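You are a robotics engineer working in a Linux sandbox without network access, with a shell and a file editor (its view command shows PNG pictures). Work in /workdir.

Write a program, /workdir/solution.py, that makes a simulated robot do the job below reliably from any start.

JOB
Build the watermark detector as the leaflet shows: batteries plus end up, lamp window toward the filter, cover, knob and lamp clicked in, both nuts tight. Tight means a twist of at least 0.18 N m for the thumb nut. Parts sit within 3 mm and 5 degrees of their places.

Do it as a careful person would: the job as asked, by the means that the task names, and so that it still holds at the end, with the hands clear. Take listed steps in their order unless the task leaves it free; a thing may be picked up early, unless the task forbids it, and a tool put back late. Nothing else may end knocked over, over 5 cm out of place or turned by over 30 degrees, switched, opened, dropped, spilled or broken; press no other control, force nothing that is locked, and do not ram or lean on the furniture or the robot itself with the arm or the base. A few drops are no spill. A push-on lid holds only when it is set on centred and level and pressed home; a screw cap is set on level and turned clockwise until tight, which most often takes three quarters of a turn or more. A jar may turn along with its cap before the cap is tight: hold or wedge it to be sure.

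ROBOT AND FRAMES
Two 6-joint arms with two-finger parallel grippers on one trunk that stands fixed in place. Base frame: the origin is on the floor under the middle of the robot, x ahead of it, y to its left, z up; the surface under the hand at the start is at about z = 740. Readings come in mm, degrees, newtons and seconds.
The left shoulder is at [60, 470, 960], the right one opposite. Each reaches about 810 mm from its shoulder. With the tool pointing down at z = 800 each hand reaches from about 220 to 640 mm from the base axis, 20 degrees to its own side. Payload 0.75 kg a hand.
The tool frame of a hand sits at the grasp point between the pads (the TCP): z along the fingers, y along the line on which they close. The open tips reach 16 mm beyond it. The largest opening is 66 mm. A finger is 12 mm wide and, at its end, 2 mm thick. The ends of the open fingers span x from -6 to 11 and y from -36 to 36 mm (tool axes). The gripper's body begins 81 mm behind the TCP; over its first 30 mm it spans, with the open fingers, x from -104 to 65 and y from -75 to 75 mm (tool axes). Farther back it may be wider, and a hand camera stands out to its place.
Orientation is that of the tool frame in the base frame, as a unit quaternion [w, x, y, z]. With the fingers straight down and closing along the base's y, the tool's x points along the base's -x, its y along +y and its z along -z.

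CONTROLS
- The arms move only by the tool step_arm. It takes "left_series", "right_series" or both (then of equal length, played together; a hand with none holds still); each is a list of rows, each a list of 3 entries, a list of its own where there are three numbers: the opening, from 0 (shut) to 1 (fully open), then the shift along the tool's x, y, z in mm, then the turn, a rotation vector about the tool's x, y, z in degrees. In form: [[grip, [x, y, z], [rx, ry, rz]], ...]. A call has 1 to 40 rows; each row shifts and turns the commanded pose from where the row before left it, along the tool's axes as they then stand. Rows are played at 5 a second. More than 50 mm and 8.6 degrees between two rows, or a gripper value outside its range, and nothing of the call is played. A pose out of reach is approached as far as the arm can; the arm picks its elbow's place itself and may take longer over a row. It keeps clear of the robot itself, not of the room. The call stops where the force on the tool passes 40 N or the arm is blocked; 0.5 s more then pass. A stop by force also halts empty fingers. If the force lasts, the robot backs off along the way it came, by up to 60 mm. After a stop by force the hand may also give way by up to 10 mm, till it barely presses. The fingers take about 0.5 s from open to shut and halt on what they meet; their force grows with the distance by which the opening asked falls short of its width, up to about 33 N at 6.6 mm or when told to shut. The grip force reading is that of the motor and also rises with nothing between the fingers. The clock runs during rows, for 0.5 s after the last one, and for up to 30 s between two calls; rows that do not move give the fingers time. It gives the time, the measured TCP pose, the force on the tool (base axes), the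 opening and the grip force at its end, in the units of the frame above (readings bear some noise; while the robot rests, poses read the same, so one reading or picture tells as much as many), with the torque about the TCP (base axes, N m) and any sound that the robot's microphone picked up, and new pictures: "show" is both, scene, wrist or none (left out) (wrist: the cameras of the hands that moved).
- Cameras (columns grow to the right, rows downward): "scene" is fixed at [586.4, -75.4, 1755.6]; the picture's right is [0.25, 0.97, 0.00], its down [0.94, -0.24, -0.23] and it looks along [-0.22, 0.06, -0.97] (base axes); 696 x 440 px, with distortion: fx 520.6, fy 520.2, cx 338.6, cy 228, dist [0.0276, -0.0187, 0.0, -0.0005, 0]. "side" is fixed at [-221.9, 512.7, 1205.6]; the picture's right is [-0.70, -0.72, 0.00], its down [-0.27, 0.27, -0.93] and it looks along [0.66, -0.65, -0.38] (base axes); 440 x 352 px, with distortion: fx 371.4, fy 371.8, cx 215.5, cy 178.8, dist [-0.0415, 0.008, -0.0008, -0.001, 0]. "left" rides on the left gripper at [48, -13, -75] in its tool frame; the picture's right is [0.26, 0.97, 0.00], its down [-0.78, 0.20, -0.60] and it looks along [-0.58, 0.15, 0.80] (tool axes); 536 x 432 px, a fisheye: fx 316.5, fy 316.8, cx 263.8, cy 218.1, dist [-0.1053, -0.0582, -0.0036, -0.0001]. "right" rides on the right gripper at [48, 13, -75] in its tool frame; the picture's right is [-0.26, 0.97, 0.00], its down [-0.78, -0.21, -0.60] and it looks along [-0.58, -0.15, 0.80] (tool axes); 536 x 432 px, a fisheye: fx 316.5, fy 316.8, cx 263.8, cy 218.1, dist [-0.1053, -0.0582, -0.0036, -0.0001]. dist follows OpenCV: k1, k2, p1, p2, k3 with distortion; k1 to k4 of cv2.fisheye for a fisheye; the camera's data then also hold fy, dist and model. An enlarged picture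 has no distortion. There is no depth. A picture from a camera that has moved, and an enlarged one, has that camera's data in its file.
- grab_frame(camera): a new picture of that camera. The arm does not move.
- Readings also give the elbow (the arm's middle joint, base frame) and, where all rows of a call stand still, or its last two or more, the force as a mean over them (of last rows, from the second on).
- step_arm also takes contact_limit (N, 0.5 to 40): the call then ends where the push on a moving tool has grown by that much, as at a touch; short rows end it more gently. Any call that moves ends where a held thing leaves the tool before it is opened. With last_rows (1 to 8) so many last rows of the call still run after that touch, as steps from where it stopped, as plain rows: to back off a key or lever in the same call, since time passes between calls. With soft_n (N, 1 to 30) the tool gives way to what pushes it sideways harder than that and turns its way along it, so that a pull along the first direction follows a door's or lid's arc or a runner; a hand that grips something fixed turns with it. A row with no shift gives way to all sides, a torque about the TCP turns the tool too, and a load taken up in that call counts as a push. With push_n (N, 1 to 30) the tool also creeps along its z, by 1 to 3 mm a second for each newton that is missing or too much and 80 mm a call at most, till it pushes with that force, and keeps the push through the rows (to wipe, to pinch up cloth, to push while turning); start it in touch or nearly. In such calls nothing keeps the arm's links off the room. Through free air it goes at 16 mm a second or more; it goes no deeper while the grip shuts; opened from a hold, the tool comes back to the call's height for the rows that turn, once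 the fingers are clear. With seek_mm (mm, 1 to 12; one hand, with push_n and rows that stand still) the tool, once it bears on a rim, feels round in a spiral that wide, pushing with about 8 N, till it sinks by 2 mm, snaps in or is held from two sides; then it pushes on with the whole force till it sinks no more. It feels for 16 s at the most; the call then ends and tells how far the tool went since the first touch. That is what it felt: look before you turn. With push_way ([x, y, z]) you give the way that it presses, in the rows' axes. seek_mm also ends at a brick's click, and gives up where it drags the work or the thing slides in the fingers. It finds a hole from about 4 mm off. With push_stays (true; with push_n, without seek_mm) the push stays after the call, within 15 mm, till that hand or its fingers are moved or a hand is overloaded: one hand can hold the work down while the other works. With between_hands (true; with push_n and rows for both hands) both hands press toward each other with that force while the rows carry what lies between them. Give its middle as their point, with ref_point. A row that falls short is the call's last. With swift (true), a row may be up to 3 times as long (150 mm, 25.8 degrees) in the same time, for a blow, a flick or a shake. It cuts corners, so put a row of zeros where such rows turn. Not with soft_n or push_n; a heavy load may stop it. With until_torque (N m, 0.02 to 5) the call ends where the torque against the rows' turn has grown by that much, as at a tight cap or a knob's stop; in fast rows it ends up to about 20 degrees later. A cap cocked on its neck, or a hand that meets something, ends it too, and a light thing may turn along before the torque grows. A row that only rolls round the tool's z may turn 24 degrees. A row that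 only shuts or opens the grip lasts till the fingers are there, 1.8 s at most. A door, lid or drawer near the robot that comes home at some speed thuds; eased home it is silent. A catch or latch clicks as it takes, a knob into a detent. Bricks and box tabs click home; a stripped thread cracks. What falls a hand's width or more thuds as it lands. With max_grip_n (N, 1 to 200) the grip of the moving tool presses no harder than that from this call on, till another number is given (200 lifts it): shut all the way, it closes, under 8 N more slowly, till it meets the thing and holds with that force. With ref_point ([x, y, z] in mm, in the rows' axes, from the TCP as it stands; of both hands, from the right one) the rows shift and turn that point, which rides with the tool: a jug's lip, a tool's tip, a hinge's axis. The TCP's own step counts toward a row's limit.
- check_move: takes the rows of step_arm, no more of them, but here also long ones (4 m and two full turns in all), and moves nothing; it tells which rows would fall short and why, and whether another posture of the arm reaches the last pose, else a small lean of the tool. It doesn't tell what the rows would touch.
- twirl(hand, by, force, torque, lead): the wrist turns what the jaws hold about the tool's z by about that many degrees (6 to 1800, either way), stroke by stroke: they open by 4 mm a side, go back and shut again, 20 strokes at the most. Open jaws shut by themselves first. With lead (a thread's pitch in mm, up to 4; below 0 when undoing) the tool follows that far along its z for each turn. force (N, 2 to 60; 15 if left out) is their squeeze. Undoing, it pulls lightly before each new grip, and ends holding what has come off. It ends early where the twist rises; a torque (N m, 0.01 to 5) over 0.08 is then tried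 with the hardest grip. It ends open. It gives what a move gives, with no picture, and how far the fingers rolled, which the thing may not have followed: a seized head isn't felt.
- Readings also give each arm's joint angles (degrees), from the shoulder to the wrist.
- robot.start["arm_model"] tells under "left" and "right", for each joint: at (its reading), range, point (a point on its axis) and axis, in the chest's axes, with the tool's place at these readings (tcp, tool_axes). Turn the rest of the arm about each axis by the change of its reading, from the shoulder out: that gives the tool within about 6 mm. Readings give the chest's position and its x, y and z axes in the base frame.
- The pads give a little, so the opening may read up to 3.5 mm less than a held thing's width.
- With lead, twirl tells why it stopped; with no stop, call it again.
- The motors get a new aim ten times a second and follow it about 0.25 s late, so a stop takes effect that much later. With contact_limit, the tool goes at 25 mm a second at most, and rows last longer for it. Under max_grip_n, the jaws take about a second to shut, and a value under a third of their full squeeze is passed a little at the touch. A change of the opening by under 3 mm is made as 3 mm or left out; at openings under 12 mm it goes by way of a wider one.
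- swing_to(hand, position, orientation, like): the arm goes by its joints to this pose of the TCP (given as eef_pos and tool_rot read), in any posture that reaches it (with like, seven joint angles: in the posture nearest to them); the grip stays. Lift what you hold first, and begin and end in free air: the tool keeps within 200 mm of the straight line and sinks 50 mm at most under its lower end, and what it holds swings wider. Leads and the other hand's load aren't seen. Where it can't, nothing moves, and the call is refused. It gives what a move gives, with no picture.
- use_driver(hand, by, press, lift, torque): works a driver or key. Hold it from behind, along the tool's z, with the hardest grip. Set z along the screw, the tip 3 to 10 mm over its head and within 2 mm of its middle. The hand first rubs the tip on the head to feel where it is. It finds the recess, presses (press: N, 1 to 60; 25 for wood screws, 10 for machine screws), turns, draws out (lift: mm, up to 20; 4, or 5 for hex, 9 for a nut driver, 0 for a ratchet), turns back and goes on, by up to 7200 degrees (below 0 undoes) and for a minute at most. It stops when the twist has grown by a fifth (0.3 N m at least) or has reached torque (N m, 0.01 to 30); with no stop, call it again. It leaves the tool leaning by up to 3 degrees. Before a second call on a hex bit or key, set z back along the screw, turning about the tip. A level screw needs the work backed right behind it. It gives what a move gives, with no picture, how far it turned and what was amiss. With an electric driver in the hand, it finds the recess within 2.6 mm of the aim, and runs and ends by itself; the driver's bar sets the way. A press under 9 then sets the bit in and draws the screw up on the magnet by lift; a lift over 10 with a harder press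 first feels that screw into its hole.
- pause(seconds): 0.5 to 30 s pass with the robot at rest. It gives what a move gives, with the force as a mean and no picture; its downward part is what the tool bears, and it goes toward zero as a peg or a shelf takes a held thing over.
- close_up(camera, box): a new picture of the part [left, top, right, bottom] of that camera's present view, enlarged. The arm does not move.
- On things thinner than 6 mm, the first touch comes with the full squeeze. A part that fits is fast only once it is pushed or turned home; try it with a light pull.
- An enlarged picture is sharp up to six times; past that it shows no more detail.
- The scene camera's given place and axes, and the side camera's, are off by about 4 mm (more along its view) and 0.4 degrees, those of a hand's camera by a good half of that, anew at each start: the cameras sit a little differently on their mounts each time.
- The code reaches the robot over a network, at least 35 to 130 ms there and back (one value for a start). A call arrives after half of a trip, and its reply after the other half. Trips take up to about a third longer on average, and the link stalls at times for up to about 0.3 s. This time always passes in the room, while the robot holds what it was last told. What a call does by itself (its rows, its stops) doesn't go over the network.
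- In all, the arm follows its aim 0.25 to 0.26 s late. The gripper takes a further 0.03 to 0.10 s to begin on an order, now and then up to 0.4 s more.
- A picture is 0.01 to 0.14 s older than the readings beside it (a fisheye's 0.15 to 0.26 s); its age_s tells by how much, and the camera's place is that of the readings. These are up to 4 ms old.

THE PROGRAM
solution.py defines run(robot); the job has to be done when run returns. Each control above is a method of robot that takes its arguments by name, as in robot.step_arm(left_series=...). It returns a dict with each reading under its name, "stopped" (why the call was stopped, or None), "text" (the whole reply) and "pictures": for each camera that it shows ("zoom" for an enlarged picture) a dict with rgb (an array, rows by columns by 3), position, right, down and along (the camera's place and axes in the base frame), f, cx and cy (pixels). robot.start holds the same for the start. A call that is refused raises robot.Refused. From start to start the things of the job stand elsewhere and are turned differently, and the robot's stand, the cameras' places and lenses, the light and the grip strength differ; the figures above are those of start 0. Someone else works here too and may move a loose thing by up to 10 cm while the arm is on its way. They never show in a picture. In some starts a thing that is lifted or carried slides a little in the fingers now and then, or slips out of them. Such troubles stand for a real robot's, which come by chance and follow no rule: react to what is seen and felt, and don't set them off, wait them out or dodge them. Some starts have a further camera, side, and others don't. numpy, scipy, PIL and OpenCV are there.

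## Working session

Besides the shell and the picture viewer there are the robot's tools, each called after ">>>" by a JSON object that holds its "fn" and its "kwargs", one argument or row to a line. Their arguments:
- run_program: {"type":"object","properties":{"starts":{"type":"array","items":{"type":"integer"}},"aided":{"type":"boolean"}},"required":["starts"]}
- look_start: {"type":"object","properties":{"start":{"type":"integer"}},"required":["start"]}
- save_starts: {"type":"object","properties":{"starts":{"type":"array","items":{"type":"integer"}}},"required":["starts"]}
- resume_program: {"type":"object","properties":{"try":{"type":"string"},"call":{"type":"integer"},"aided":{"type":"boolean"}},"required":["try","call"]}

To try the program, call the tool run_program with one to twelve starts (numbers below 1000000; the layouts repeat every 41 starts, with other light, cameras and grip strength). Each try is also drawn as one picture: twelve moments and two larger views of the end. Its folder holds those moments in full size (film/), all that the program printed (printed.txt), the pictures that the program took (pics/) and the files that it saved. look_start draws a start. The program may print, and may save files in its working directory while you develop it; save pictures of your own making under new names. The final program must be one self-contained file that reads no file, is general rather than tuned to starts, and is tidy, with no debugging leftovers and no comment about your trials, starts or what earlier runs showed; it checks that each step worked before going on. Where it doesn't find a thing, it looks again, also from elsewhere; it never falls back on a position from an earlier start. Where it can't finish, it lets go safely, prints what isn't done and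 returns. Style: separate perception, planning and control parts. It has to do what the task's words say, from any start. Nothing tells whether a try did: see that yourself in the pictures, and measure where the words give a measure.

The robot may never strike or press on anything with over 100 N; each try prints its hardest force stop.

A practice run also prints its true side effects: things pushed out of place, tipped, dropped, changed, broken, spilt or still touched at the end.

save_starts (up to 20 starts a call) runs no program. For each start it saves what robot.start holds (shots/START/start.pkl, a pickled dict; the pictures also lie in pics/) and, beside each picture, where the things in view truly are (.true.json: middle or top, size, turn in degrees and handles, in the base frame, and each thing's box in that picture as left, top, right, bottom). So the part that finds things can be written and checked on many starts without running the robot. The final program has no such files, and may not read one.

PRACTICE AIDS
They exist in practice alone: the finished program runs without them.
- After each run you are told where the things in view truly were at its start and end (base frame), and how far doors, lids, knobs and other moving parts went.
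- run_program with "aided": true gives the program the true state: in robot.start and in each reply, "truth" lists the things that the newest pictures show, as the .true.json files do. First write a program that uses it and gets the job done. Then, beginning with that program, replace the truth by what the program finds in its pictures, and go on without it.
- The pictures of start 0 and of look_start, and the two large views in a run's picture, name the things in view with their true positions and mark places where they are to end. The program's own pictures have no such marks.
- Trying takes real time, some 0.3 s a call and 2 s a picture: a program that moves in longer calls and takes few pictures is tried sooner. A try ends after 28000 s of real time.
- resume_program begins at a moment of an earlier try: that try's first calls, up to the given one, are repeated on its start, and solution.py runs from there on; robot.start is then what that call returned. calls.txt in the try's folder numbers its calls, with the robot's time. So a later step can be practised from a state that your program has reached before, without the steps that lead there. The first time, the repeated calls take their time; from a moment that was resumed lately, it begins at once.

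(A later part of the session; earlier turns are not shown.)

```bash
cd /workdir && cat src/d_tracking.py
```

```text
# ======================================================================================
# Perception: pictures, and one Kalman filter over the arms, the cameras and the things
# ======================================================================================

CAMERA_MOUNT = {"left": [48, -13, -75, -31.17, -23.95, 72.44], "right": [48, 13, -75, -25.67, -33.39, 100.8]}
HAND_PLAY = np.array([1.0, 1.0, 1.0, 0.25, 0.25, 0.25])
WOOD_HUE = np.array([0.15, 0.23])
DIRECTIONS = 8


def on_table(spread, twist):
    """The doubt about a thing that stands flat on something."""
    return [spread, spread, 0.05, 0.05, 0.05, twist]


def tones_of(rgb):
    """Log red over green, log green over blue, and log green."""
    logs = np.log(np.asarray(rgb, np.float32) + 6)
    return np.stack([logs[..., 0] - logs[..., 1], logs[..., 1] - logs[..., 2], logs[..., 1]], axis=-1)


def colours_of(rgb, wood):
    """For each colour name, which pixels may be of it; `wood` is the tone of the table."""
    tones = tones_of(rgb) - wood
    red, yellow, light = tones[..., 0] + WOOD_HUE[0], tones[..., 1] + WOOD_HUE[1], tones[..., 2]
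    grey = (red > -0.07) & (red < 0.08) & (abs(yellow) < 0.12)
    return {
        "wood": (red > 0.075) & (red < 0.33) & (yellow > 0.12) & (yellow < 0.42) & (yellow > 0.9 * red),
        "blue": (red < -0.04) & (red + yellow < -0.11) & (yellow < 0),
        "red": (red > 0.36) & (yellow < 0.55 * red),
        "orange": (red > 0.2) & (yellow > 0.25) & (red + yellow > 0.62),
        "yellow": (yellow > 0.4) & (red < 0.6 * yellow),
        "brass": (yellow > 0.36) & (red < 0.6 * yellow),
        "green": (red < -0.1) & (yellow > 0.02),
        "grey": grey,
        "dark": grey & (light < -0.2),
        "pale": (abs(red) < 0.13) & (yellow > -0.08) & (yellow < 0.26) & (light > -0.7),
        "clear": (red > -0.1) & (red < 0.08) & (yellow > 0) & (yellow < 0.22) & (abs(light + 0.1) < 0.5),
    }


class View:
    """One picture, with its lens and the frame of the camera that took it."""

    def __init__(self, picture, camera):
        self.camera = camera
        self.image = cv2.GaussianBlur(picture["rgb"].astype(np.float32), (0, 0), 0.8)
        self.focal = np.array([picture["f"], picture.get("fy", picture["f"])])
        self.centre = np.array([picture["cx"], picture["cy"]])
        self.dist = np.array(picture.get("dist", np.zeros(4)))
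        self.fisheye = picture.get("model") == "fisheye"
        self.valid = np.zeros(self.image.shape[:2], bool)
        self.valid[4:-4, 4:-4] = True
        if self.fisheye:
            rows, columns = np.indices(self.valid.shape)
            self.valid &= np.hypot(columns - self.centre[0], rows - self.centre[1]) < 0.8 * self.focal[0]
        self.slopes = [cv2.Sobel(self.image, -1, 1 - k, k) / 8 for k in (0, 1)]
        self.grain = max(0.5, np.median(np.linalg.norm(self.slopes[0], axis=2)[self.valid]))
        self._edge_maps = {}

    def pixels(self, points):
        """Where points of the camera's frame show."""
        flat = points[:, :2] / np.maximum(points[:, 2:], 1.0)
        square = (flat**2).sum(axis=1, keepdims=True) + 1e-12
        if self.fisheye:
            angle = np.arctan(np.sqrt(square))
            bent = angle * np.polyval([*self.dist[::-1], 1.0], np.minimum(angle, 1.05) ** 2)
            flat = flat * bent / np.sqrt(square)
        else:
            flat = flat * np.polyval([self.dist[1], self.dist[0], 1.0], np.minimum(square, 1.5))
        return flat * self.focal + self.centre

    def project(self, points):
        return self.pixels(apply(inverse(self.camera.pose()), np.atleast_2d(points)))

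    def cells(self, pixels):
        """Row and column indices, kept inside the picture."""
        whole = np.rint(pixels).astype(int)
        return whole[..., 1].clip(0, self.valid.shape[0] - 1), whole[..., 0].clip(0, self.valid.shape[1] - 1)

    def edge_maps(self, blur):
        """For each direction, how near each pixel is to an edge across that direction."""
        if not self._edge_maps:
            across, down = self.slopes
            xx, xy, yy = (across**2).sum(axis=2), (across * down).sum(axis=2), (down**2).sum(axis=2)
            angles = np.arange(DIRECTIONS, dtype=np.float32)[:, None, None] * np.float32(np.pi / DIRECTIONS)
            steep = np.sqrt(abs(xx * np.cos(angles) ** 2 + xy * np.sin(2 * angles) + yy * np.sin(angles) ** 2))
            around = np.array([cv2.blur(layer, (9, 9)) for layer in steep])
            sharp = steep - np.maximum(1.5 * np.roll(steep, DIRECTIONS // 2, axis=0), around) - np.float32(self.grain)
            sharp = np.clip(sharp / np.float32(2 + self.grain), 0, 1) * self.valid
            self._edge_maps[0] = [cv2.dilate(layer, np.ones((3, 3))) for layer in sharp]
        if blur not in self._edge_maps:
            self._edge_maps[blur] = np.array([cv2.GaussianBlur(layer, (0, 0), blur) for layer in self._edge_maps[0]])
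        return self._edge_maps[blur]

    def edge_scores(self, pixels, normals, blur):
        """How well each of several sets of pixels lies on edges with the given normals."""
        layers = np.rint(np.arctan2(normals[:, 1], normals[:, 0]) / np.pi * DIRECTIONS).astype(int) % DIRECTIONS
        nearness = self.edge_maps(blur)[(layers, *self.cells(pixels))]
        return np.minimum(nearness * max(1.0, blur / 1.8), 1.0).mean(axis=-1)

    def nearest_edges(self, pixels, normals, spread):
        """The distance along each normal to the likeliest edge, and how clear that edge is."""
        reach = np.ceil(2.5 * spread) + 2
        steps = np.arange(-reach, reach + 0.1, 0.5)
        places = pixels[:, None] + steps[:, None] * normals[:, None]
        sideways = (normals[:, ::-1] * [1, -1])[:, None]
        profile = sum(cv2.remap(self.image, (places + k * sideways).astype(np.float32), None, cv2.INTER_CUBIC,
                                borderMode=cv2.BORDER_REPLICATE) for k in (-1.5, 0.0, 1.5)) / 3
        steep = np.linalg.norm(profile[:, 2:] - profile[:, :-2], axis=2)
        before, here, after = steep[:, :-2], steep[:, 1:-1], steep[:, 2:]
        peak = (here > before) & (here >= after)
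        offsets = steps[2:-2] + peak * 0.25 * (before - after) / np.minimum(before - 2 * here + after, -1e-6)
        clear = peak * np.clip((here - 1.5 * self.grain) / (2.5 + self.grain), 0, 1)
        best = np.arange(len(pixels)), (clear * here**0.3 * np.exp(-0.22 * (offsets / spread) ** 2)).argmax(axis=1)
        return offsets[best], clear[best]


class Frame:
    """A pose within a parent frame. The filter shifts and turns it along the parent's axes."""
    freedoms = 6

    def __init__(self, parent, local):
        self.parent, self.local, self.slot = parent, local, None

    def base(self):
        return self.parent.pose() if self.parent else np.eye(4)

    def pose(self):
        return self.base() @ self.local

    def moved(self, local, step):
        after = turn(*step[3:]) @ local
        after[:3, 3] = local[:3, 3] + step[:3]
        return after

    def twists(self):
        """How the world's origin would shift, and the world turn, with each freedom."""
        axes, spins = self.base()[:3, :3], np.radians(self.base()[:3, :3])
        return np.block([[axes, np.cross(self.pose()[:3, 3], spins.T).T], [np.zeros((3, 3)), spins]])

    def chain(self):
        return [self] + (self.parent.chain() if self.parent else [])


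class Joints(Frame):
    """An arm whose joints lie off their readings by an offset and by a sag under gravity."""
    freedoms = 12

    def __init__(self, side):
        super().__init__(None, np.zeros(self.freedoms))
        self.side, self.readings, self.loads = side, np.zeros(6), np.zeros(6)

    def read(self, readings):
        self.readings, self.loads = readings, -jacobian(self.side, readings)[2] / 10

    def angles(self):
        return self.readings + self.local[:6] + self.local[6:] * self.loads

    def readings_for(self, pose):
        angles = joint_angles(self.side, pose)
        return angles - self.local[:6] + self.local[6:] * jacobian(self.side, angles)[2] / 10

    def pose(self):
        return tool_pose(self.side, self.angles())

    def moved(self, local, step):
        return local + step

    def twists(self):
        rates = jacobian(self.side, self.angles())
        spins = np.radians(rates[3:])
        twists = np.r_[rates[:3] + np.cross(self.pose()[:3, 3], spins.T).T, spins]
        return np.c_[twists, twists * self.loads]


class Thing(Frame):
    """A thing on the table (no parent), in a hand or on another thing."""

    def __init__(self, kind, parent, local):
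        super().__init__(parent, local)
        self.kind, self.shape = kind, kind.shape

    def middle(self):
        return apply(self.pose(), self.kind.middle)


class Hand(Frame):
    """The true tool frame, which has some play about where the joints put it."""

    def __init__(self, side):
        super().__init__(Joints(side), np.eye(4))
        self.side, self.joints = side, self.parent
        self.camera = Frame(self, pose_of(CAMERA_MOUNT[side]))
        self.shape, self.seen_at = fingers_shape(FULL_GAP), np.zeros(6)

    def readings_for(self, pose):
        return self.joints.readings_for(pose @ inverse(self.local))


class Tracker:
    """Keeps all frames with their joint uncertainty, and corrects them by the edges in pictures."""

    def __init__(self):
        self.covariance, self.frames, self.things = np.zeros((0, 0)), [], []
        self.random = np.random.default_rng(0)
        self.hands = {side: Hand(side) for side in SIDES}
        for hand in self.hands.values():
            self.add(hand.joints, [1.0, 1.0, 1.0, 2.0, 2.0, 2.0, 0.0, 0.6, 0.8, 0.8, 0.8, 0.0])
            self.add(hand, HAND_PLAY)
            self.add(hand.camera, [2.0, 2.0, 2.5, 0.2, 0.2, 0.2])

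    def add(self, frame, doubt):
        frame.slot = len(self.covariance) + np.arange(frame.freedoms)
        self.covariance = np.pad(self.covariance, (0, frame.freedoms))
        self.frames.append(frame)
        if isinstance(frame, Thing):
            self.things.append(frame)
        self.loosen(frame, doubt)
        return frame

    def remove(self, thing):
        self.things.remove(thing)
        self.frames.remove(thing)
        self.covariance = np.delete(np.delete(self.covariance, thing.slot, 0), thing.slot, 1)
        for frame in self.frames:
            frame.slot = frame.slot - thing.freedoms * (frame.slot[0] > thing.slot[0])

    def loosen(self, frame, doubt):
        self.covariance[frame.slot, frame.slot] += np.square(doubt)

    def attach(self, thing, parent, doubt, pose=None):
        """Makes a thing ride on another frame from now on."""
        pose = thing.pose() if pose is None else pose
        thing.parent = parent
        thing.local = inverse(thing.base()) @ pose
        self.covariance[thing.slot, :] = self.covariance[:, thing.slot] = 0.0
        self.loosen(thing, doubt)

    def renew_play(self, hand):
        """Forgets a hand's play as far as the arm has moved since its last picture."""
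        kept = 0.97 * np.exp(-np.linalg.norm(hand.joints.readings - hand.seen_at) / 25)
        hand.local, hand.seen_at = pose_of(kept * six_of(hand.local)), hand.joints.readings
        self.covariance[hand.slot, :] *= kept
        self.covariance[:, hand.slot] *= kept
        self.loosen(hand, HAND_PLAY * np.sqrt(1 - kept**2))

    def snapshot(self):
        return self.covariance.copy(), [frame.local for frame in self.frames]

    def restore(self, snapshot):
        self.covariance = snapshot[0].copy()
        for frame, local in zip(self.frames, snapshot[1]):
            frame.local = local

    def in_sight(self, view, body, points):
        """Which of a body's own points show in a view."""
        pose, eye = body.pose(), view.camera.pose()[:3, 3]
        world = apply(pose, points)
        shown = view.valid[view.cells(view.project(world))]
        bearings = unit(world - eye)
        screens = [thing for thing in self.things if thing.kind.opaque or thing is body]
        for screen in dict.fromkeys(screens + [body, view.camera.parent or body]):
            place = screen.pose()
            outline = unit(apply(place, screen.shape.corners()) - eye)
            axis = unit(outline.mean(axis=0))
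            behind = shown & (bearings @ axis > (outline @ axis).min() - 0.002)
            if behind.any():
                back = inverse(place)
                for solid in screen.shape.solids:
                    shown[behind] &= ~solid.hides(apply(back, world[behind]), apply(back, eye),
                                                  -0.15 if screen is body else 0.8)
        return shown

    def visible_edges(self, view, body):
        points, tangents = body.shape.edges((inverse(body.pose()) @ view.camera.pose())[:3, 3])
        shown = self.in_sight(view, body, points)
        return points[shown], tangents[shown]

    def colour_score(self, view, thing, wood):
        """The share of a thing's visible patches that have the colour they should."""
        eye = (inverse(thing.pose()) @ view.camera.pose())[:3, 3]
        patches = [(colour, point) for colour, normal, points in thing.shape.patches for point in points
                   if unit(eye - point) @ normal > 0.12]
        points = np.array([point for _, point in patches])
        colours = colours_of(view.image[view.cells(view.project(apply(thing.pose(), points)))], wood)
        right = np.array([colours[colour][k] for k, (colour, _) in enumerate(patches)])
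        shown = self.in_sight(view, thing, points)
        return right[shown].sum() / max(shown.sum(), 2)

    def linearise(self, view, body, points, tangents):
        """The pixels of edge points, their normals, and how the pixels move with the state."""
        pose, to_camera = body.pose(), inverse(view.camera.pose())
        world = apply(pose, points)
        pixels, *nudged = [view.pixels(apply(to_camera, world + step)) for step in np.r_[[[0, 0, 0]], 0.1 * np.eye(3)]]
        rates = np.stack([10 * (moved - pixels) for moved in nudged], axis=2)
        normals = unit(np.einsum("nij,nj->ni", rates, tangents @ pose[:3, :3].T))[:, ::-1] * [-1, 1]
        twists = np.zeros((6, len(self.covariance)))
        for frame in set(body.chain()) ^ set(view.camera.chain()):
            twists[:, frame.slot] = frame.twists() * (1 if frame in body.chain() else -1)
        return pixels, normals, np.concatenate([rates, np.cross(world[:, None], rates)], axis=2), twists

    def search(self, view, pixels, normals, rates, doubt):
        """Tries many twists within a covariance; returns the one that best lays pixels on edges."""
        values, vectors = np.linalg.eigh(doubt)
        root = vectors * np.sqrt(values.clip(0))
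        some = slice(None, None, max(1, len(pixels) // 110))
        moves = (rates[some] @ root).reshape(-1, 6)
        values, vectors = np.linalg.eigh(moves.T @ moves / len(moves))
        tries = 1.3 * self.random.standard_normal((int(np.clip(40 * np.sqrt(1 + values / 3).prod(), 300, 9000)), 6))
        tries[0] = 0.0
        for blur in (4.0, 4.0, 2.0, 2.0, 2.0):
            scores = view.edge_scores(pixels[some] + (tries @ moves.T).reshape(len(tries), -1, 2), normals[some], blur)
            best = tries[np.argsort(0.002 * (tries**2).sum(axis=1) - scores)[:25]]
            steps = self.random.standard_normal((600, 6)) * np.minimum(0.5, 0.35 * blur / np.sqrt(values.clip(1e-9)))
            tries = np.r_[best, np.repeat(best, 24, axis=0) + steps @ vectors.T]
        return root @ best[0]

    def align(self, view, body, doubt=None, needed=0.55):
        """Fits a body's edges to a view. Returns the share that match, or 0 if the fit is refused."""
        edges = self.visible_edges(view, body)
        if len(edges[0]) < 16:
            return 0.0
        before = self.snapshot()
        if doubt is not None:
            self.loosen(body, doubt)
        pixels, normals, rates, twists = self.linearise(view, body, *edges)
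        prior = twists @ self.covariance @ twists.T
        gain = self.covariance @ twists.T
        involved = set(body.chain()) | set(view.camera.chain())

        def move(pull, frames):
            for frame, local in zip(self.frames, before[1]):
                if frame in frames:
                    frame.local = frame.moved(local, gain[frame.slot] @ pull)

        pull = np.zeros(6)
        if np.einsum("nij,jk,nik->n", rates, prior, rates).mean() > 2.5**2:
            pull = np.linalg.pinv(prior, rcond=1e-14) @ self.search(view, pixels, normals, rates, prior)
        for k, spread in enumerate((2.5, 1.8, 1.3, 1.0, 0.8, 0.8)):
            move(pull, involved)
            edges = self.visible_edges(view, body) if k in (0, 3) else edges
            if len(edges[0]) < 16:
                self.restore(before)
                return 0.0
            pixels, normals, rates, _ = self.linearise(view, body, *edges)
            offsets, clear = view.nearest_edges(pixels, normals, spread)
            rows = np.einsum("ni,nij->nj", normals, rates)
            noise = 0.4**2 + 0.15**2 * (rows[:, :3] ** 2).sum(axis=1)
            weights = clear / (1 + (offsets / (1.5 * spread)) ** 2) ** 2 / noise * min(0.5, 50 / len(rows))
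            information = rows.T @ (rows * weights[:, None])
            blend = np.linalg.inv(np.eye(6) + information @ prior)
            pull = blend @ (rows.T @ (weights * offsets) + information @ prior @ pull)
        share = np.mean((offsets**2 < 6 * noise) & (clear > 0.25))
        if share < needed or pull @ prior @ pull > 40:
            self.restore(before)
            return 0.0
        move(pull, self.frames)
        self.covariance -= gain @ blend @ information @ gain.T
        self.covariance = (self.covariance + self.covariance.T) / 2
        return share
```

```bash
cd /workdir && cat dev/arm1.py dev/truth.py dev/montage.py; cat solution.py | head -150
```

```text
import pickle,sys,time
np.set_printoptions(suppress=True,linewidth=200,precision=2)
from scipy.spatial.transform import Rotation as Rot
class Arm:
    def __init__(s,robot,side):
        s.r=robot; s.side=side; s.read(robot.start); s.cmd=s.T.copy(); s.g=1.0
    def read(s,r):
        q=r[s.side+'_tool_rot']; T=np.eye(4); T[:3,:3]=Rot.from_quat([*q[1:],q[0]]).as_matrix(); T[:3,3]=r[s.side+'_eef_pos']; s.last=r
        j=r[s.side+'_joint angles']; sg=-1 if s.side=='left' else 1; q=np.array([sg*j[0],j[1],j[3],sg*j[4],j[5],sg*j[6]]); P=tool_pose(s.side,q)
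        W=1/np.array([.06]*3+[.04]*3); A=jacobian(s.side,q)*W[:,None]; e=np.r_[T[:3,3]-P[:3,3],six_of(T@inverse(P))[3:]]*W
        s.q=q+np.linalg.solve(A.T@A+np.eye(6)/.035**2,A.T@e); s.T=tool_pose(s.side,s.q)
        s.F=np.r_[r[s.side+'_ft_force'],r[s.side+'_ft_torque']]
        J=jacobian(s.side,s.q); s.tau=J[:3].T@s.F[:3]*57.3/1000+J[3:].T@s.F[3:]
    def play(s,poses,**kw):
        for i in range(0,len(poses),40):
            rows=[]
            for P in poses[i:i+40]:
                d=six_of(inverse(s.cmd)@P); rows.append([s.g,d[:3].tolist(),d[3:].tolist()]); s.cmd=P
            r=s.r.step_arm(**{s.side+'_series':rows},**kw); s.read(r)
            if r['stopped']: print('STOP',r['stopped'])
        return r
    def line(s,T,step=40):
        d=six_of(inverse(s.cmd)@T); n=int(max(1,np.ceil(np.linalg.norm(d[:3])/step),np.ceil(np.linalg.norm(d[3:])/8)))
        return [s.cmd@pose_of(d*(i+1)/n) for i in range(n)]
    def dither(s,T,amps,rep=1,D=np.array([.2,1.1,-.65,.3,.45,.3])):
        q=joint_angles(s.side,T)
        return [tool_pose(s.side,q+D*a*(-1)**i) for i,a in enumerate(amps) for _ in range(rep)]+[T]
def tool(p,head,tilt=0): return shift(*p)@turn(z=head)@turn(y=180-tilt)
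import json,glob,numpy as np
def truth(s):
    out=[]
    for f in glob.glob(f'/workdir/shots/{s%41}/pics/*.true.json'):
        for x in json.load(open(f))['things']:
            if not any(o['name']==x['name'] and np.linalg.norm(np.subtract(o['centre'],x['centre']))<3 for o in out): out.append(x)
    return out
import cv2,numpy as np,sys
def montage(ims,cols,out,scale=1):
    h=max(i.shape[0] for i in ims); w=max(i.shape[1] for i in ims)
    rows=(len(ims)+cols-1)//cols
    M=np.zeros((rows*h,cols*w,3),np.uint8)
    for k,i in enumerate(ims):
        M[(k//cols)*h:(k//cols)*h+i.shape[0],(k%cols)*w:(k%cols)*w+i.shape[1]]=i
    if scale!=1: M=cv2.resize(M,None,fx=scale,fy=scale,interpolation=cv2.INTER_AREA if scale<1 else cv2.INTER_CUBIC)
    cv2.imwrite(out,M)
if __name__=='__main__':
    montage([cv2.imread(f) for f in sys.argv[4:]],int(sys.argv[2]),sys.argv[1],float(sys.argv[3]))
"""Builds the watermark detector with two soft arms, guided by edge models of its parts.

Lengths are in mm and angles in degrees. A pose is a 4 x 4 matrix, and a thing's own frame
has its origin in the middle of its foot, with z up.
"""
import itertools
from dataclasses import dataclass, field

import cv2
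import numpy as np
from scipy.spatial import ConvexHull
from scipy.spatial.transform import Rotation

# ======================================================================================
# Geometry
# ======================================================================================


def unit(v):
    v = np.asarray(v, float)
    return v / np.maximum(np.linalg.norm(v, axis=-1, keepdims=True), 1e-9)


def wrap(angle, period=360.0):
    return (angle + period / 2) % period - period / 2


def shift(x=0.0, y=0.0, z=0.0):
    pose = np.eye(4)
    pose[:3, 3] = x, y, z
    return pose


def turn(x=0.0, y=0.0, z=0.0):
    """The pose that turns by a rotation vector."""
    pose = np.eye(4)
    pose[:3, :3] = cv2.Rodrigues(np.radians([float(x), float(y), float(z)]))[0]
    return pose


def pose_of(six):
    """A pose from a shift and a rotation vector."""
    pose = turn(*six[3:])
    pose[:3, 3] = six[:3]
    return pose


def six_of(pose):
    """The shift and the rotation vector of a pose."""
    return np.r_[pose[:3, 3], np.degrees(cv2.Rodrigues(pose[:3, :3].copy())[0].ravel())]


def inverse(pose):
    back = np.eye(4)
    back[:3, :3] = pose[:3, :3].T
    back[:3, 3] = -pose[:3, :3].T @ pose[:3, 3]
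    return back


def apply(pose, points):
    return np.asarray(points, float) @ pose[:3, :3].T + pose[:3, 3]


def yaw_of(pose):
    return np.degrees(np.arctan2(pose[1, 0], pose[0, 0]))


def lean_of(pose):
    """The angle between a pose's z axis and the vertical line."""
    return np.degrees(np.arccos(min(1.0, abs(pose[2, 2]))))


def upright(x, y, yaw, z):
    return pose_of([x, y, z, 0.0, 0.0, yaw])


def ring(radius, count):
    angles = np.arange(count) * 2 * np.pi / count
    return radius * np.c_[np.cos(angles), np.sin(angles)]


# ======================================================================================
# The robot's build
# ======================================================================================

SIDES = ("left", "right")
SHOULDER = {"left": np.array([60.0, 470.0, 960.0]), "right": np.array([60.0, -470.0, 960.0])}
UPPER_ARM, ELBOW_OFFSET, FOREARM, HAND = 300.0, 59.55, 300.0, 199.9
JOINT_LOW = np.array([-175.0, -104.0, 14.0, -175.0, 12.0, -175.0])
JOINT_HIGH = np.array([175.0, 70.0, 178.0, 175.0, 126.0, 175.0])
FULL_GAP = 66.0
TIP = 16.0


def joint_frames(side, q):
    """The frames of the six joints and of the tool."""
    waist = shift(*SHOULDER[side]) @ turn(z=q[0])
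    shoulder = waist @ turn(y=q[1])
    elbow = shoulder @ pose_of([ELBOW_OFFSET, 0, UPPER_ARM, 0, q[2], 0])
    forearm = elbow @ pose_of([0, 0, FOREARM, 0, 0, q[3]])
    wrist = forearm @ turn(y=q[4])
    roll = wrist @ turn(z=q[5])
    return waist, shoulder, elbow, forearm, wrist, roll, roll @ shift(z=HAND)


def tool_pose(side, q):
    return joint_frames(side, q)[-1]


def jacobian(side, q):
    """The tool's shift (mm) and turn (degrees) in base axes for a degree of each joint."""
    frames = joint_frames(side, q)
    axes = np.array([frame[:3, k] for frame, k in zip(frames, (2, 1, 1, 2, 1, 2))])
    levers = frames[-1][:3, 3] - np.array([frame[:3, 3] for frame in frames[:6]])
    return np.r_[np.radians(np.cross(axes, levers)).T, axes.T]


def joint_angles(side, pose):
    """The joint angles for a tool pose; the elbow is straight where it is too far."""
    wrist = pose[:3, 3] - HAND * pose[:3, 2] - SHOULDER[side]
    upper = np.hypot(UPPER_ARM, ELBOW_OFFSET)
    bend = np.arccos(np.clip((wrist @ wrist - upper**2 - FOREARM**2) / (2 * upper * FOREARM), -1, 1))
    slope = np.arctan2(np.hypot(*wrist[:2]), wrist[2])
    slope -= np.arctan2(FOREARM * np.sin(bend), upper + FOREARM * np.cos(bend))
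    offset = np.arctan2(ELBOW_OFFSET, UPPER_ARM)
    arm = np.degrees([np.arctan2(wrist[1], wrist[0]), slope - offset, bend + offset])
    rest = (turn(z=arm[0]) @ turn(y=arm[1] + arm[2])).T @ pose
    return np.r_[arm, np.degrees([np.arctan2(rest[1, 2], rest[0, 2]),
                                  np.arccos(np.clip(rest[2, 2], -1, 1)),
                                  np.arctan2(rest[2, 1], -rest[2, 0])])]


def joint_margin(side, pose):
    """How far the tightest joint is from its limit; below zero the pose is out of reach."""
    q = joint_angles(side, pose)
    return min((q - JOINT_LOW).min(), (JOINT_HIGH - q).min())


import pickle,sys,time
np.set_printoptions(suppress=True,linewidth=200,precision=2)
from scipy.spatial.transform import Rotation as Rot
class Arm:
    def __init__(s,robot,side):
        s.r=robot; s.side=side; s.read(robot.start); s.cmd=s.T.copy(); s.g=1.0
    def read(s,r):
        q=r[s.side+'_tool_rot']; T=np.eye(4); T[:3,:3]=Rot.from_quat([*q[1:],q[0]]).as_matrix(); T[:3,3]=r[s.side+'_eef_pos']; s.last=r
        j=r[s.side+'_joint angles']; sg=-1 if s.side=='left' else 1; q=np.array([sg*j[0],j[1],j[3],sg*j[4],j[5],sg*j[6]]); P=tool_pose(s.side,q)
        W=1/np.array([.06]*3+[.04]*3); A=jacobian(s.side,q)*W[:,None]; e=np.r_[T[:3,3]-P[:3,3],six_of(T@inverse(P))[3:]]*W
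        s.q=q+np.linalg.solve(A.T@A+np.eye(6)/.035**2,A.T@e); s.T=tool_pose(s.side,s.q)
        s.F=np.r_[r[s.side+'_ft_force'],r[s.side+'_ft_torque']]
```

```bash
cd /workdir && ls view | head -80; ls runs/011_start43 runs/011_start43/pics | head -80; cat shots/0/pics/000_scene.true.json | head -c 2500
```

```text
m.png
m2.png
m3.png
runs/011_start43:
calls.txt
film
film.png
log.pkl
out.txt
pics
printed.txt
solution.py

runs/011_start43/pics:
000_left.json
000_left.png
000_right.json
000_right.png
000_scene.json
000_scene.png
000_side.json
000_side.png
003_scene.json
003_scene.png
004_zoom.json
004_zoom.png
005_zoom.json
005_zoom.png
006_zoom.json
006_zoom.png
007_zoom.json
007_zoom.png
008_zoom.json
008_zoom.png
009_zoom.json
009_zoom.png
010_zoom.json
010_zoom.png
011_zoom.json
011_zoom.png
012_zoom.json
012_zoom.png
013_zoom.json
013_zoom.png
014_zoom.json
014_zoom.png
015_zoom.json
015_zoom.png
016_zoom.json
016_zoom.png
017_left.json
017_left.png
019_left.json
019_left.png
020_left.json
020_left.png
023_right.json
023_right.png
024_right.json
024_right.png
026_right.json
026_right.png
027_right.json
027_right.png
028_right.json
028_right.png
{"time_s": 0.0, "things": [{"name": "detector case", "centre": [446.0, -25.0, 792.0], "size": [184.0, 120.0, 104.0], "yaw": -88.0, "tilt": 0, "foot_top_z": [740.0, 844.0], "box": [291, 230, 401, 318]}, {"name": "anvil plate", "centre": [342.0, -177.0, 746.0], "size": [54.0, 44.0, 12.0], "yaw": -68.0, "tilt": 0, "foot_top_z": [740.0, 752.0], "box": [240, 225, 276, 259]}, {"name": "stamp carrier", "centre": [292.0, -88.0, 745.0], "size": [54.0, 44.0, 10.0], "yaw": 142.0, "tilt": 0, "foot_top_z": [740.0, 750.0], "box": [280, 192, 312, 225]}, {"name": "acrylic block", "centre": [326.0, -274.0, 754.0], "size": [54.0, 44.0, 28.0],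 "yaw": 118.0, "tilt": 0, "foot_top_z": [740.0, 768.0], "box": [187, 227, 226, 264]}, {"name": "pressure bridge", "centre": [440.0, -302.0, 744.0], "size": [106.0, 44.0, 9.0], "yaw": 84.0, "tilt": 0, "foot_top_z": [740.0, 749.0], "box": [176, 291, 234, 322]}, {"name": "battery", "centre": [272.0, -14.0, 765.0], "size": [26.0, 26.0, 50.0], "yaw": 118.0, "tilt": 0, "foot_top_z": [740.0, 790.0], "box": [322, 177, 336, 197]}, {"name": "battery", "centre": [534.0, 129.0, 765.0], "size": [26.0, 26.0, 50.0], "yaw": 0.0, "tilt": 0, "foot_top_z": [740.0, 790.0], "box": [428, 290, 446, 306]}, {"name": "orange filter", "centre": [580.0, 212.0, 775.0], "size": [44.0, 8.0, 62.0], "yaw": -106.0, "tilt": 0, "foot_top_z": [744.0, 806.0], "box": [472, 307, 505, 315]}, {"name": "thumb nut", "centre": [327.0, -1.0, 747.0], "size": [27.0, 27.0, 14.0], "yaw": 52.0, "tilt": 0, "foot_top_z": [740.0, 754.0], "box": [335, 207, 349, 221]}, {"name": "thumb nut", "centre": [396.0, 105.0, 747.0], "size": [27.0, 27.0, 14.0], "yaw": -170.0, "tilt": 0, "foot_top_z": [740.0, 754.0], "box": [396, 227, 410, 241]}, {"name": "battery cover", "centre": [490.0, 244.0, 760.0], "size": [34.0, 64.0, 40.0], "yaw": 95.0, "tilt": 0, "foot_top_z": [740.0, 780.0], "box": [470, 241, 504, 282]}, {"name": "plug-in lamp", "centre": [583.0, -102.0, 766.0], "size": [40.0, 20.0, 52.0], "yaw": -98.0, "tilt": 0, "foot_top_z": [740.0, 792.0], "box": [311, 347, 334, 362]}, {"name": "dimmer knob", "centre": [343.0, 161.0, 748.0], "size": [22.0, 22.0, 16.0], "yaw": 134.0, "tilt": 0, "foot_top_z": [740.0, 756.0], "box": [417, 196, 429, 209]}, {"name": "filter stand", "centre": [580.0, 212.0, 748.0], "size": [60.0, 32.0, 16.0], "yaw": -106.0, "tilt": 0, "foot_top_z": [740.0, 756.0], "box": [466, 303, 500, 321]}, {"name": "title plate",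 "centre": [400.0, 415.0, 754.0], "size": [58.0, 20.0, 9.0], "y
```

View /workdir/start0/pics/000_scene.png

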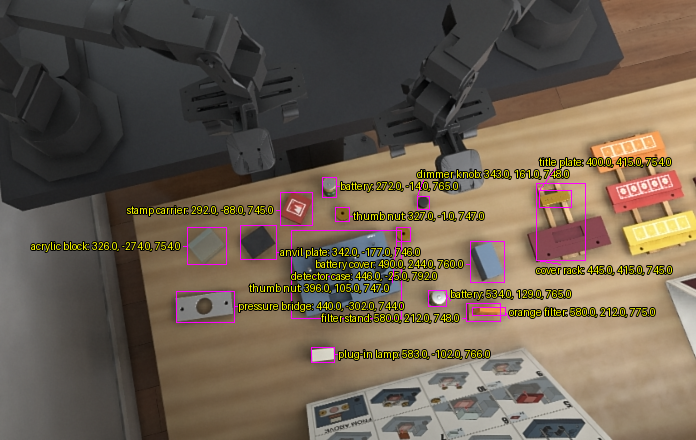

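```bash
cd /workdir && ls runs/005_start0/pics/*.png | head -60; cat runs/005_start0/calls.txt | head -50; cat runs/011_start43/calls.txt | cut -c1-200 | head -40; sed -n 150,260p solution.py
```

```text
runs/005_start0/pics/000_left.png
runs/005_start0/pics/000_right.png
runs/005_start0/pics/000_scene.png
runs/005_start0/pics/000_side.png
runs/005_start0/pics/004_zoom.png
runs/005_start0/pics/005_zoom.png
runs/005_start0/pics/006_zoom.png
runs/005_start0/pics/007_zoom.png
runs/005_start0/pics/008_zoom.png
runs/005_start0/pics/009_zoom.png
runs/005_start0/pics/010_zoom.png
runs/005_start0/pics/011_zoom.png
runs/005_start0/pics/012_zoom.png
runs/005_start0/pics/013_zoom.png
runs/005_start0/pics/014_zoom.png
runs/005_start0/pics/015_zoom.png
runs/005_start0/pics/016_zoom.png
runs/005_start0/pics/017_zoom.png
runs/005_start0/pics/018_zoom.png
runs/005_start0/pics/019_zoom.png
runs/005_start0/pics/020_zoom.png
runs/005_start0/pics/021_zoom.png
runs/005_start0/pics/022_zoom.png
runs/005_start0/pics/023_zoom.png
runs/005_start0/pics/024_zoom.png
runs/005_start0/pics/025_zoom.png
runs/005_start0/pics/026_zoom.png
runs/005_start0/pics/027_zoom.png
runs/005_start0/pics/028_zoom.png
runs/005_start0/pics/029_zoom.png
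runs/005_start0/pics/030_right.png
runs/005_start0/pics/032_zoom.png
runs/005_start0/pics/033_right.png
runs/005_start0/pics/034_zoom.png
runs/005_start0/pics/035_right.png
runs/005_start0/pics/036_zoom.png
runs/005_start0/pics/037_right.png
runs/005_start0/pics/039_zoom.png
runs/005_start0/pics/040_right.png
runs/005_start0/pics/041_zoom.png
runs/005_start0/pics/042_right.png
runs/005_start0/pics/044_zoom.png
1 2.6 s step_arm
2 5.2 s step_arm
3 5.2 s close_up
4 5.3 s close_up
5 5.3 s close_up
6 5.4 s close_up
7 5.4 s close_up
8 5.5 s close_up
9 5.5 s close_up
10 5.6 s close_up
11 5.7 s close_up
12 5.7 s close_up
13 5.8 s close_up
14 5.8 s close_up
15 5.9 s close_up
16 6.0 s close_up
17 6.0 s close_up
18 6.0 s close_up
19 6.1 s close_up
20 6.2 s close_up
21 6.2 s close_up
22 6.3 s close_up
23 6.3 s close_up
24 6.4 s close_up
25 6.4 s close_up
26 6.5 s close_up
27 6.5 s close_up
28 6.6 s close_up
29 10.2 s step_arm
30 10.2 s close_up
31 12.6 s step_arm
32 12.7 s close_up
33 14.2 s step_arm
34 14.3 s close_up
35 16.9 s step_arm
36 16.9 s close_up
37 21.5 s step_arm
38 21.6 s close_up
39 23.1 s step_arm
40 23.2 s close_up
1 1.9 s swing_to
2 3.6 s swing_to
3 3.8 s grab_frame
4 3.9 s close_up
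5 4.1 s close_up
6 4.2 s close_up
7 4.4 s close_up
8 4.5 s close_up
9 4.7 s close_up
10 4.9 s close_up
11 5.0 s close_up
12 5.2 s close_up
13 5.4 s close_up
14 5.5 s close_up
15 5.7 s close_up
16 5.9 s close_up
17 9.1 s step_arm
18 10.8 s step_arm
19 12.7 s step_arm
20 16.1 s step_arm
21 19.8 s step_arm
22 21.7 s step_arm
23 23.6 s step_arm
24 26.3 s step_arm
25 28.6 s step_arm
26 31.9 s step_arm
        s.F=np.r_[r[s.side+'_ft_force'],r[s.side+'_ft_torque']]
        J=jacobian(s.side,s.q); s.tau=J[:3].T@s.F[:3]*57.3/1000+J[3:].T@s.F[3:]
    def play(s,poses,**kw):
        for i in range(0,len(poses),40):
            rows=[]
            for P in poses[i:i+40]:
                d=six_of(inverse(s.cmd)@P); rows.append([s.g,d[:3].tolist(),d[3:].tolist()]); s.cmd=P
            r=s.r.step_arm(**{s.side+'_series':rows},**kw); s.read(r)
            if r['stopped']: print('STOP',r['stopped'])
        return r
    def line(s,T,step=40):
        d=six_of(inverse(s.cmd)@T); n=int(max(1,np.ceil(np.linalg.norm(d[:3])/step),np.ceil(np.linalg.norm(d[3:])/8)))
        return [s.cmd@pose_of(d*(i+1)/n) for i in range(n)]
    def dither(s,T,amps,rep=1,D=np.array([.2,1.1,-.65,.3,.45,.3])):
        q=joint_angles(s.side,T)
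        return [tool_pose(s.side,q+D*a*(-1)**i) for i,a in enumerate(amps) for _ in range(rep)]+[T]
def tool(p,head,tilt=0): return shift(*p)@turn(z=head)@turn(y=180-tilt)
def run(robot):
    sys.stdout=open('out.txt','w',1)
    A={s:Arm(robot,s) for s in SIDES}; log=[('start',robot.start)]; T=robot.start['truth']
    def jm(a,P,**k):
        q0=joint_angles(a.side,a.cmd); q1=joint_angles(a.side,P); n=int(max(np.linalg.norm(P[:3,3]-a.cmd[:3,3])/32,np.linalg.norm(six_of(inverse(a.cmd)@P)[3:])/6))+1
        return a.play([tool_pose(a.side,q0+(q1-q0)*(i+1)/n) for i in range(n)]+[P]*2,**k)
    for s,sg in(('left',1),('right',-1)):
        P=tool([75,220*sg,985],-86*sg); q=Rot.from_matrix(P[:3,:3]).as_quat()
        r=robot.swing_to(hand=s,position=P[:3,3].tolist(),orientation=[q[3],*q[:3]],like=[86,-15,0,119,0,76,0]); A[s].read(r); A[s].cmd=A[s].T; print(r['text'])
    r=robot.grab_frame(camera='scene'); log.append(('scene',r)); p=r['pictures']['scene']; h,w=p['rgb'].shape[:2]; T=r['truth']
    for x in T:
        if x['name'] in('cover rack','filter stand','leaf rack','detector leaflet'): continue
        c=np.array([p['right'],p['down'],p['along']])@(x['centre']-p['position']); u,v=c[:2]/c[2]*p['f']+[p['cx'],p['cy']]; z=min(6,c[2]/p['f']/(.6 if 'case' in x['name'] else .45))
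        try: log.append(('zoom',robot.close_up(camera='scene',box=[u-w/2/z,v-h/2/z,u+w/2/z,v+h/2/z]),x))
        except robot.Refused as e: print(e)
    case=np.array([x for x in T if 'case' in x['name']][0]['centre'][:2])
    for s,sg in(('left',1),('right',-1)):
        a=A[s]; sh=SHOULDER[s][:2]; d=case-sh; az=np.degrees(np.arctan2(d[1],d[0]))
        log.append((s,jm(a,tool([*(sh+unit(d)*min(520,np.hypot(*d))),950],az,15),show='wrist')))
        for x in [x for x in T[1:13] if 300<np.hypot(*(x['centre'][:2]-sh))<560 and x['centre'][0]<520][:4]:
            log.append((s,jm(a,tool([*x['centre'][:2],885],az),show='wrist')))
        jm(a,tool([75,220*sg,985],-86*sg))
    pickle.dump(log,open('log.pkl','wb'))
```

```bash
cd /workdir && python3 dev/montage.py view/m.png 3 0.72 runs/005_start0/pics/00[4-9]_zoom.png runs/005_start0/pics/01[0-5]_zoom.png && python3 dev/montage.py view/m2.png 3 1 runs/011_start43/pics/0[12]?_left.png runs/011_start43/pics/02[346]_right.png
```

```text
(no output)
```

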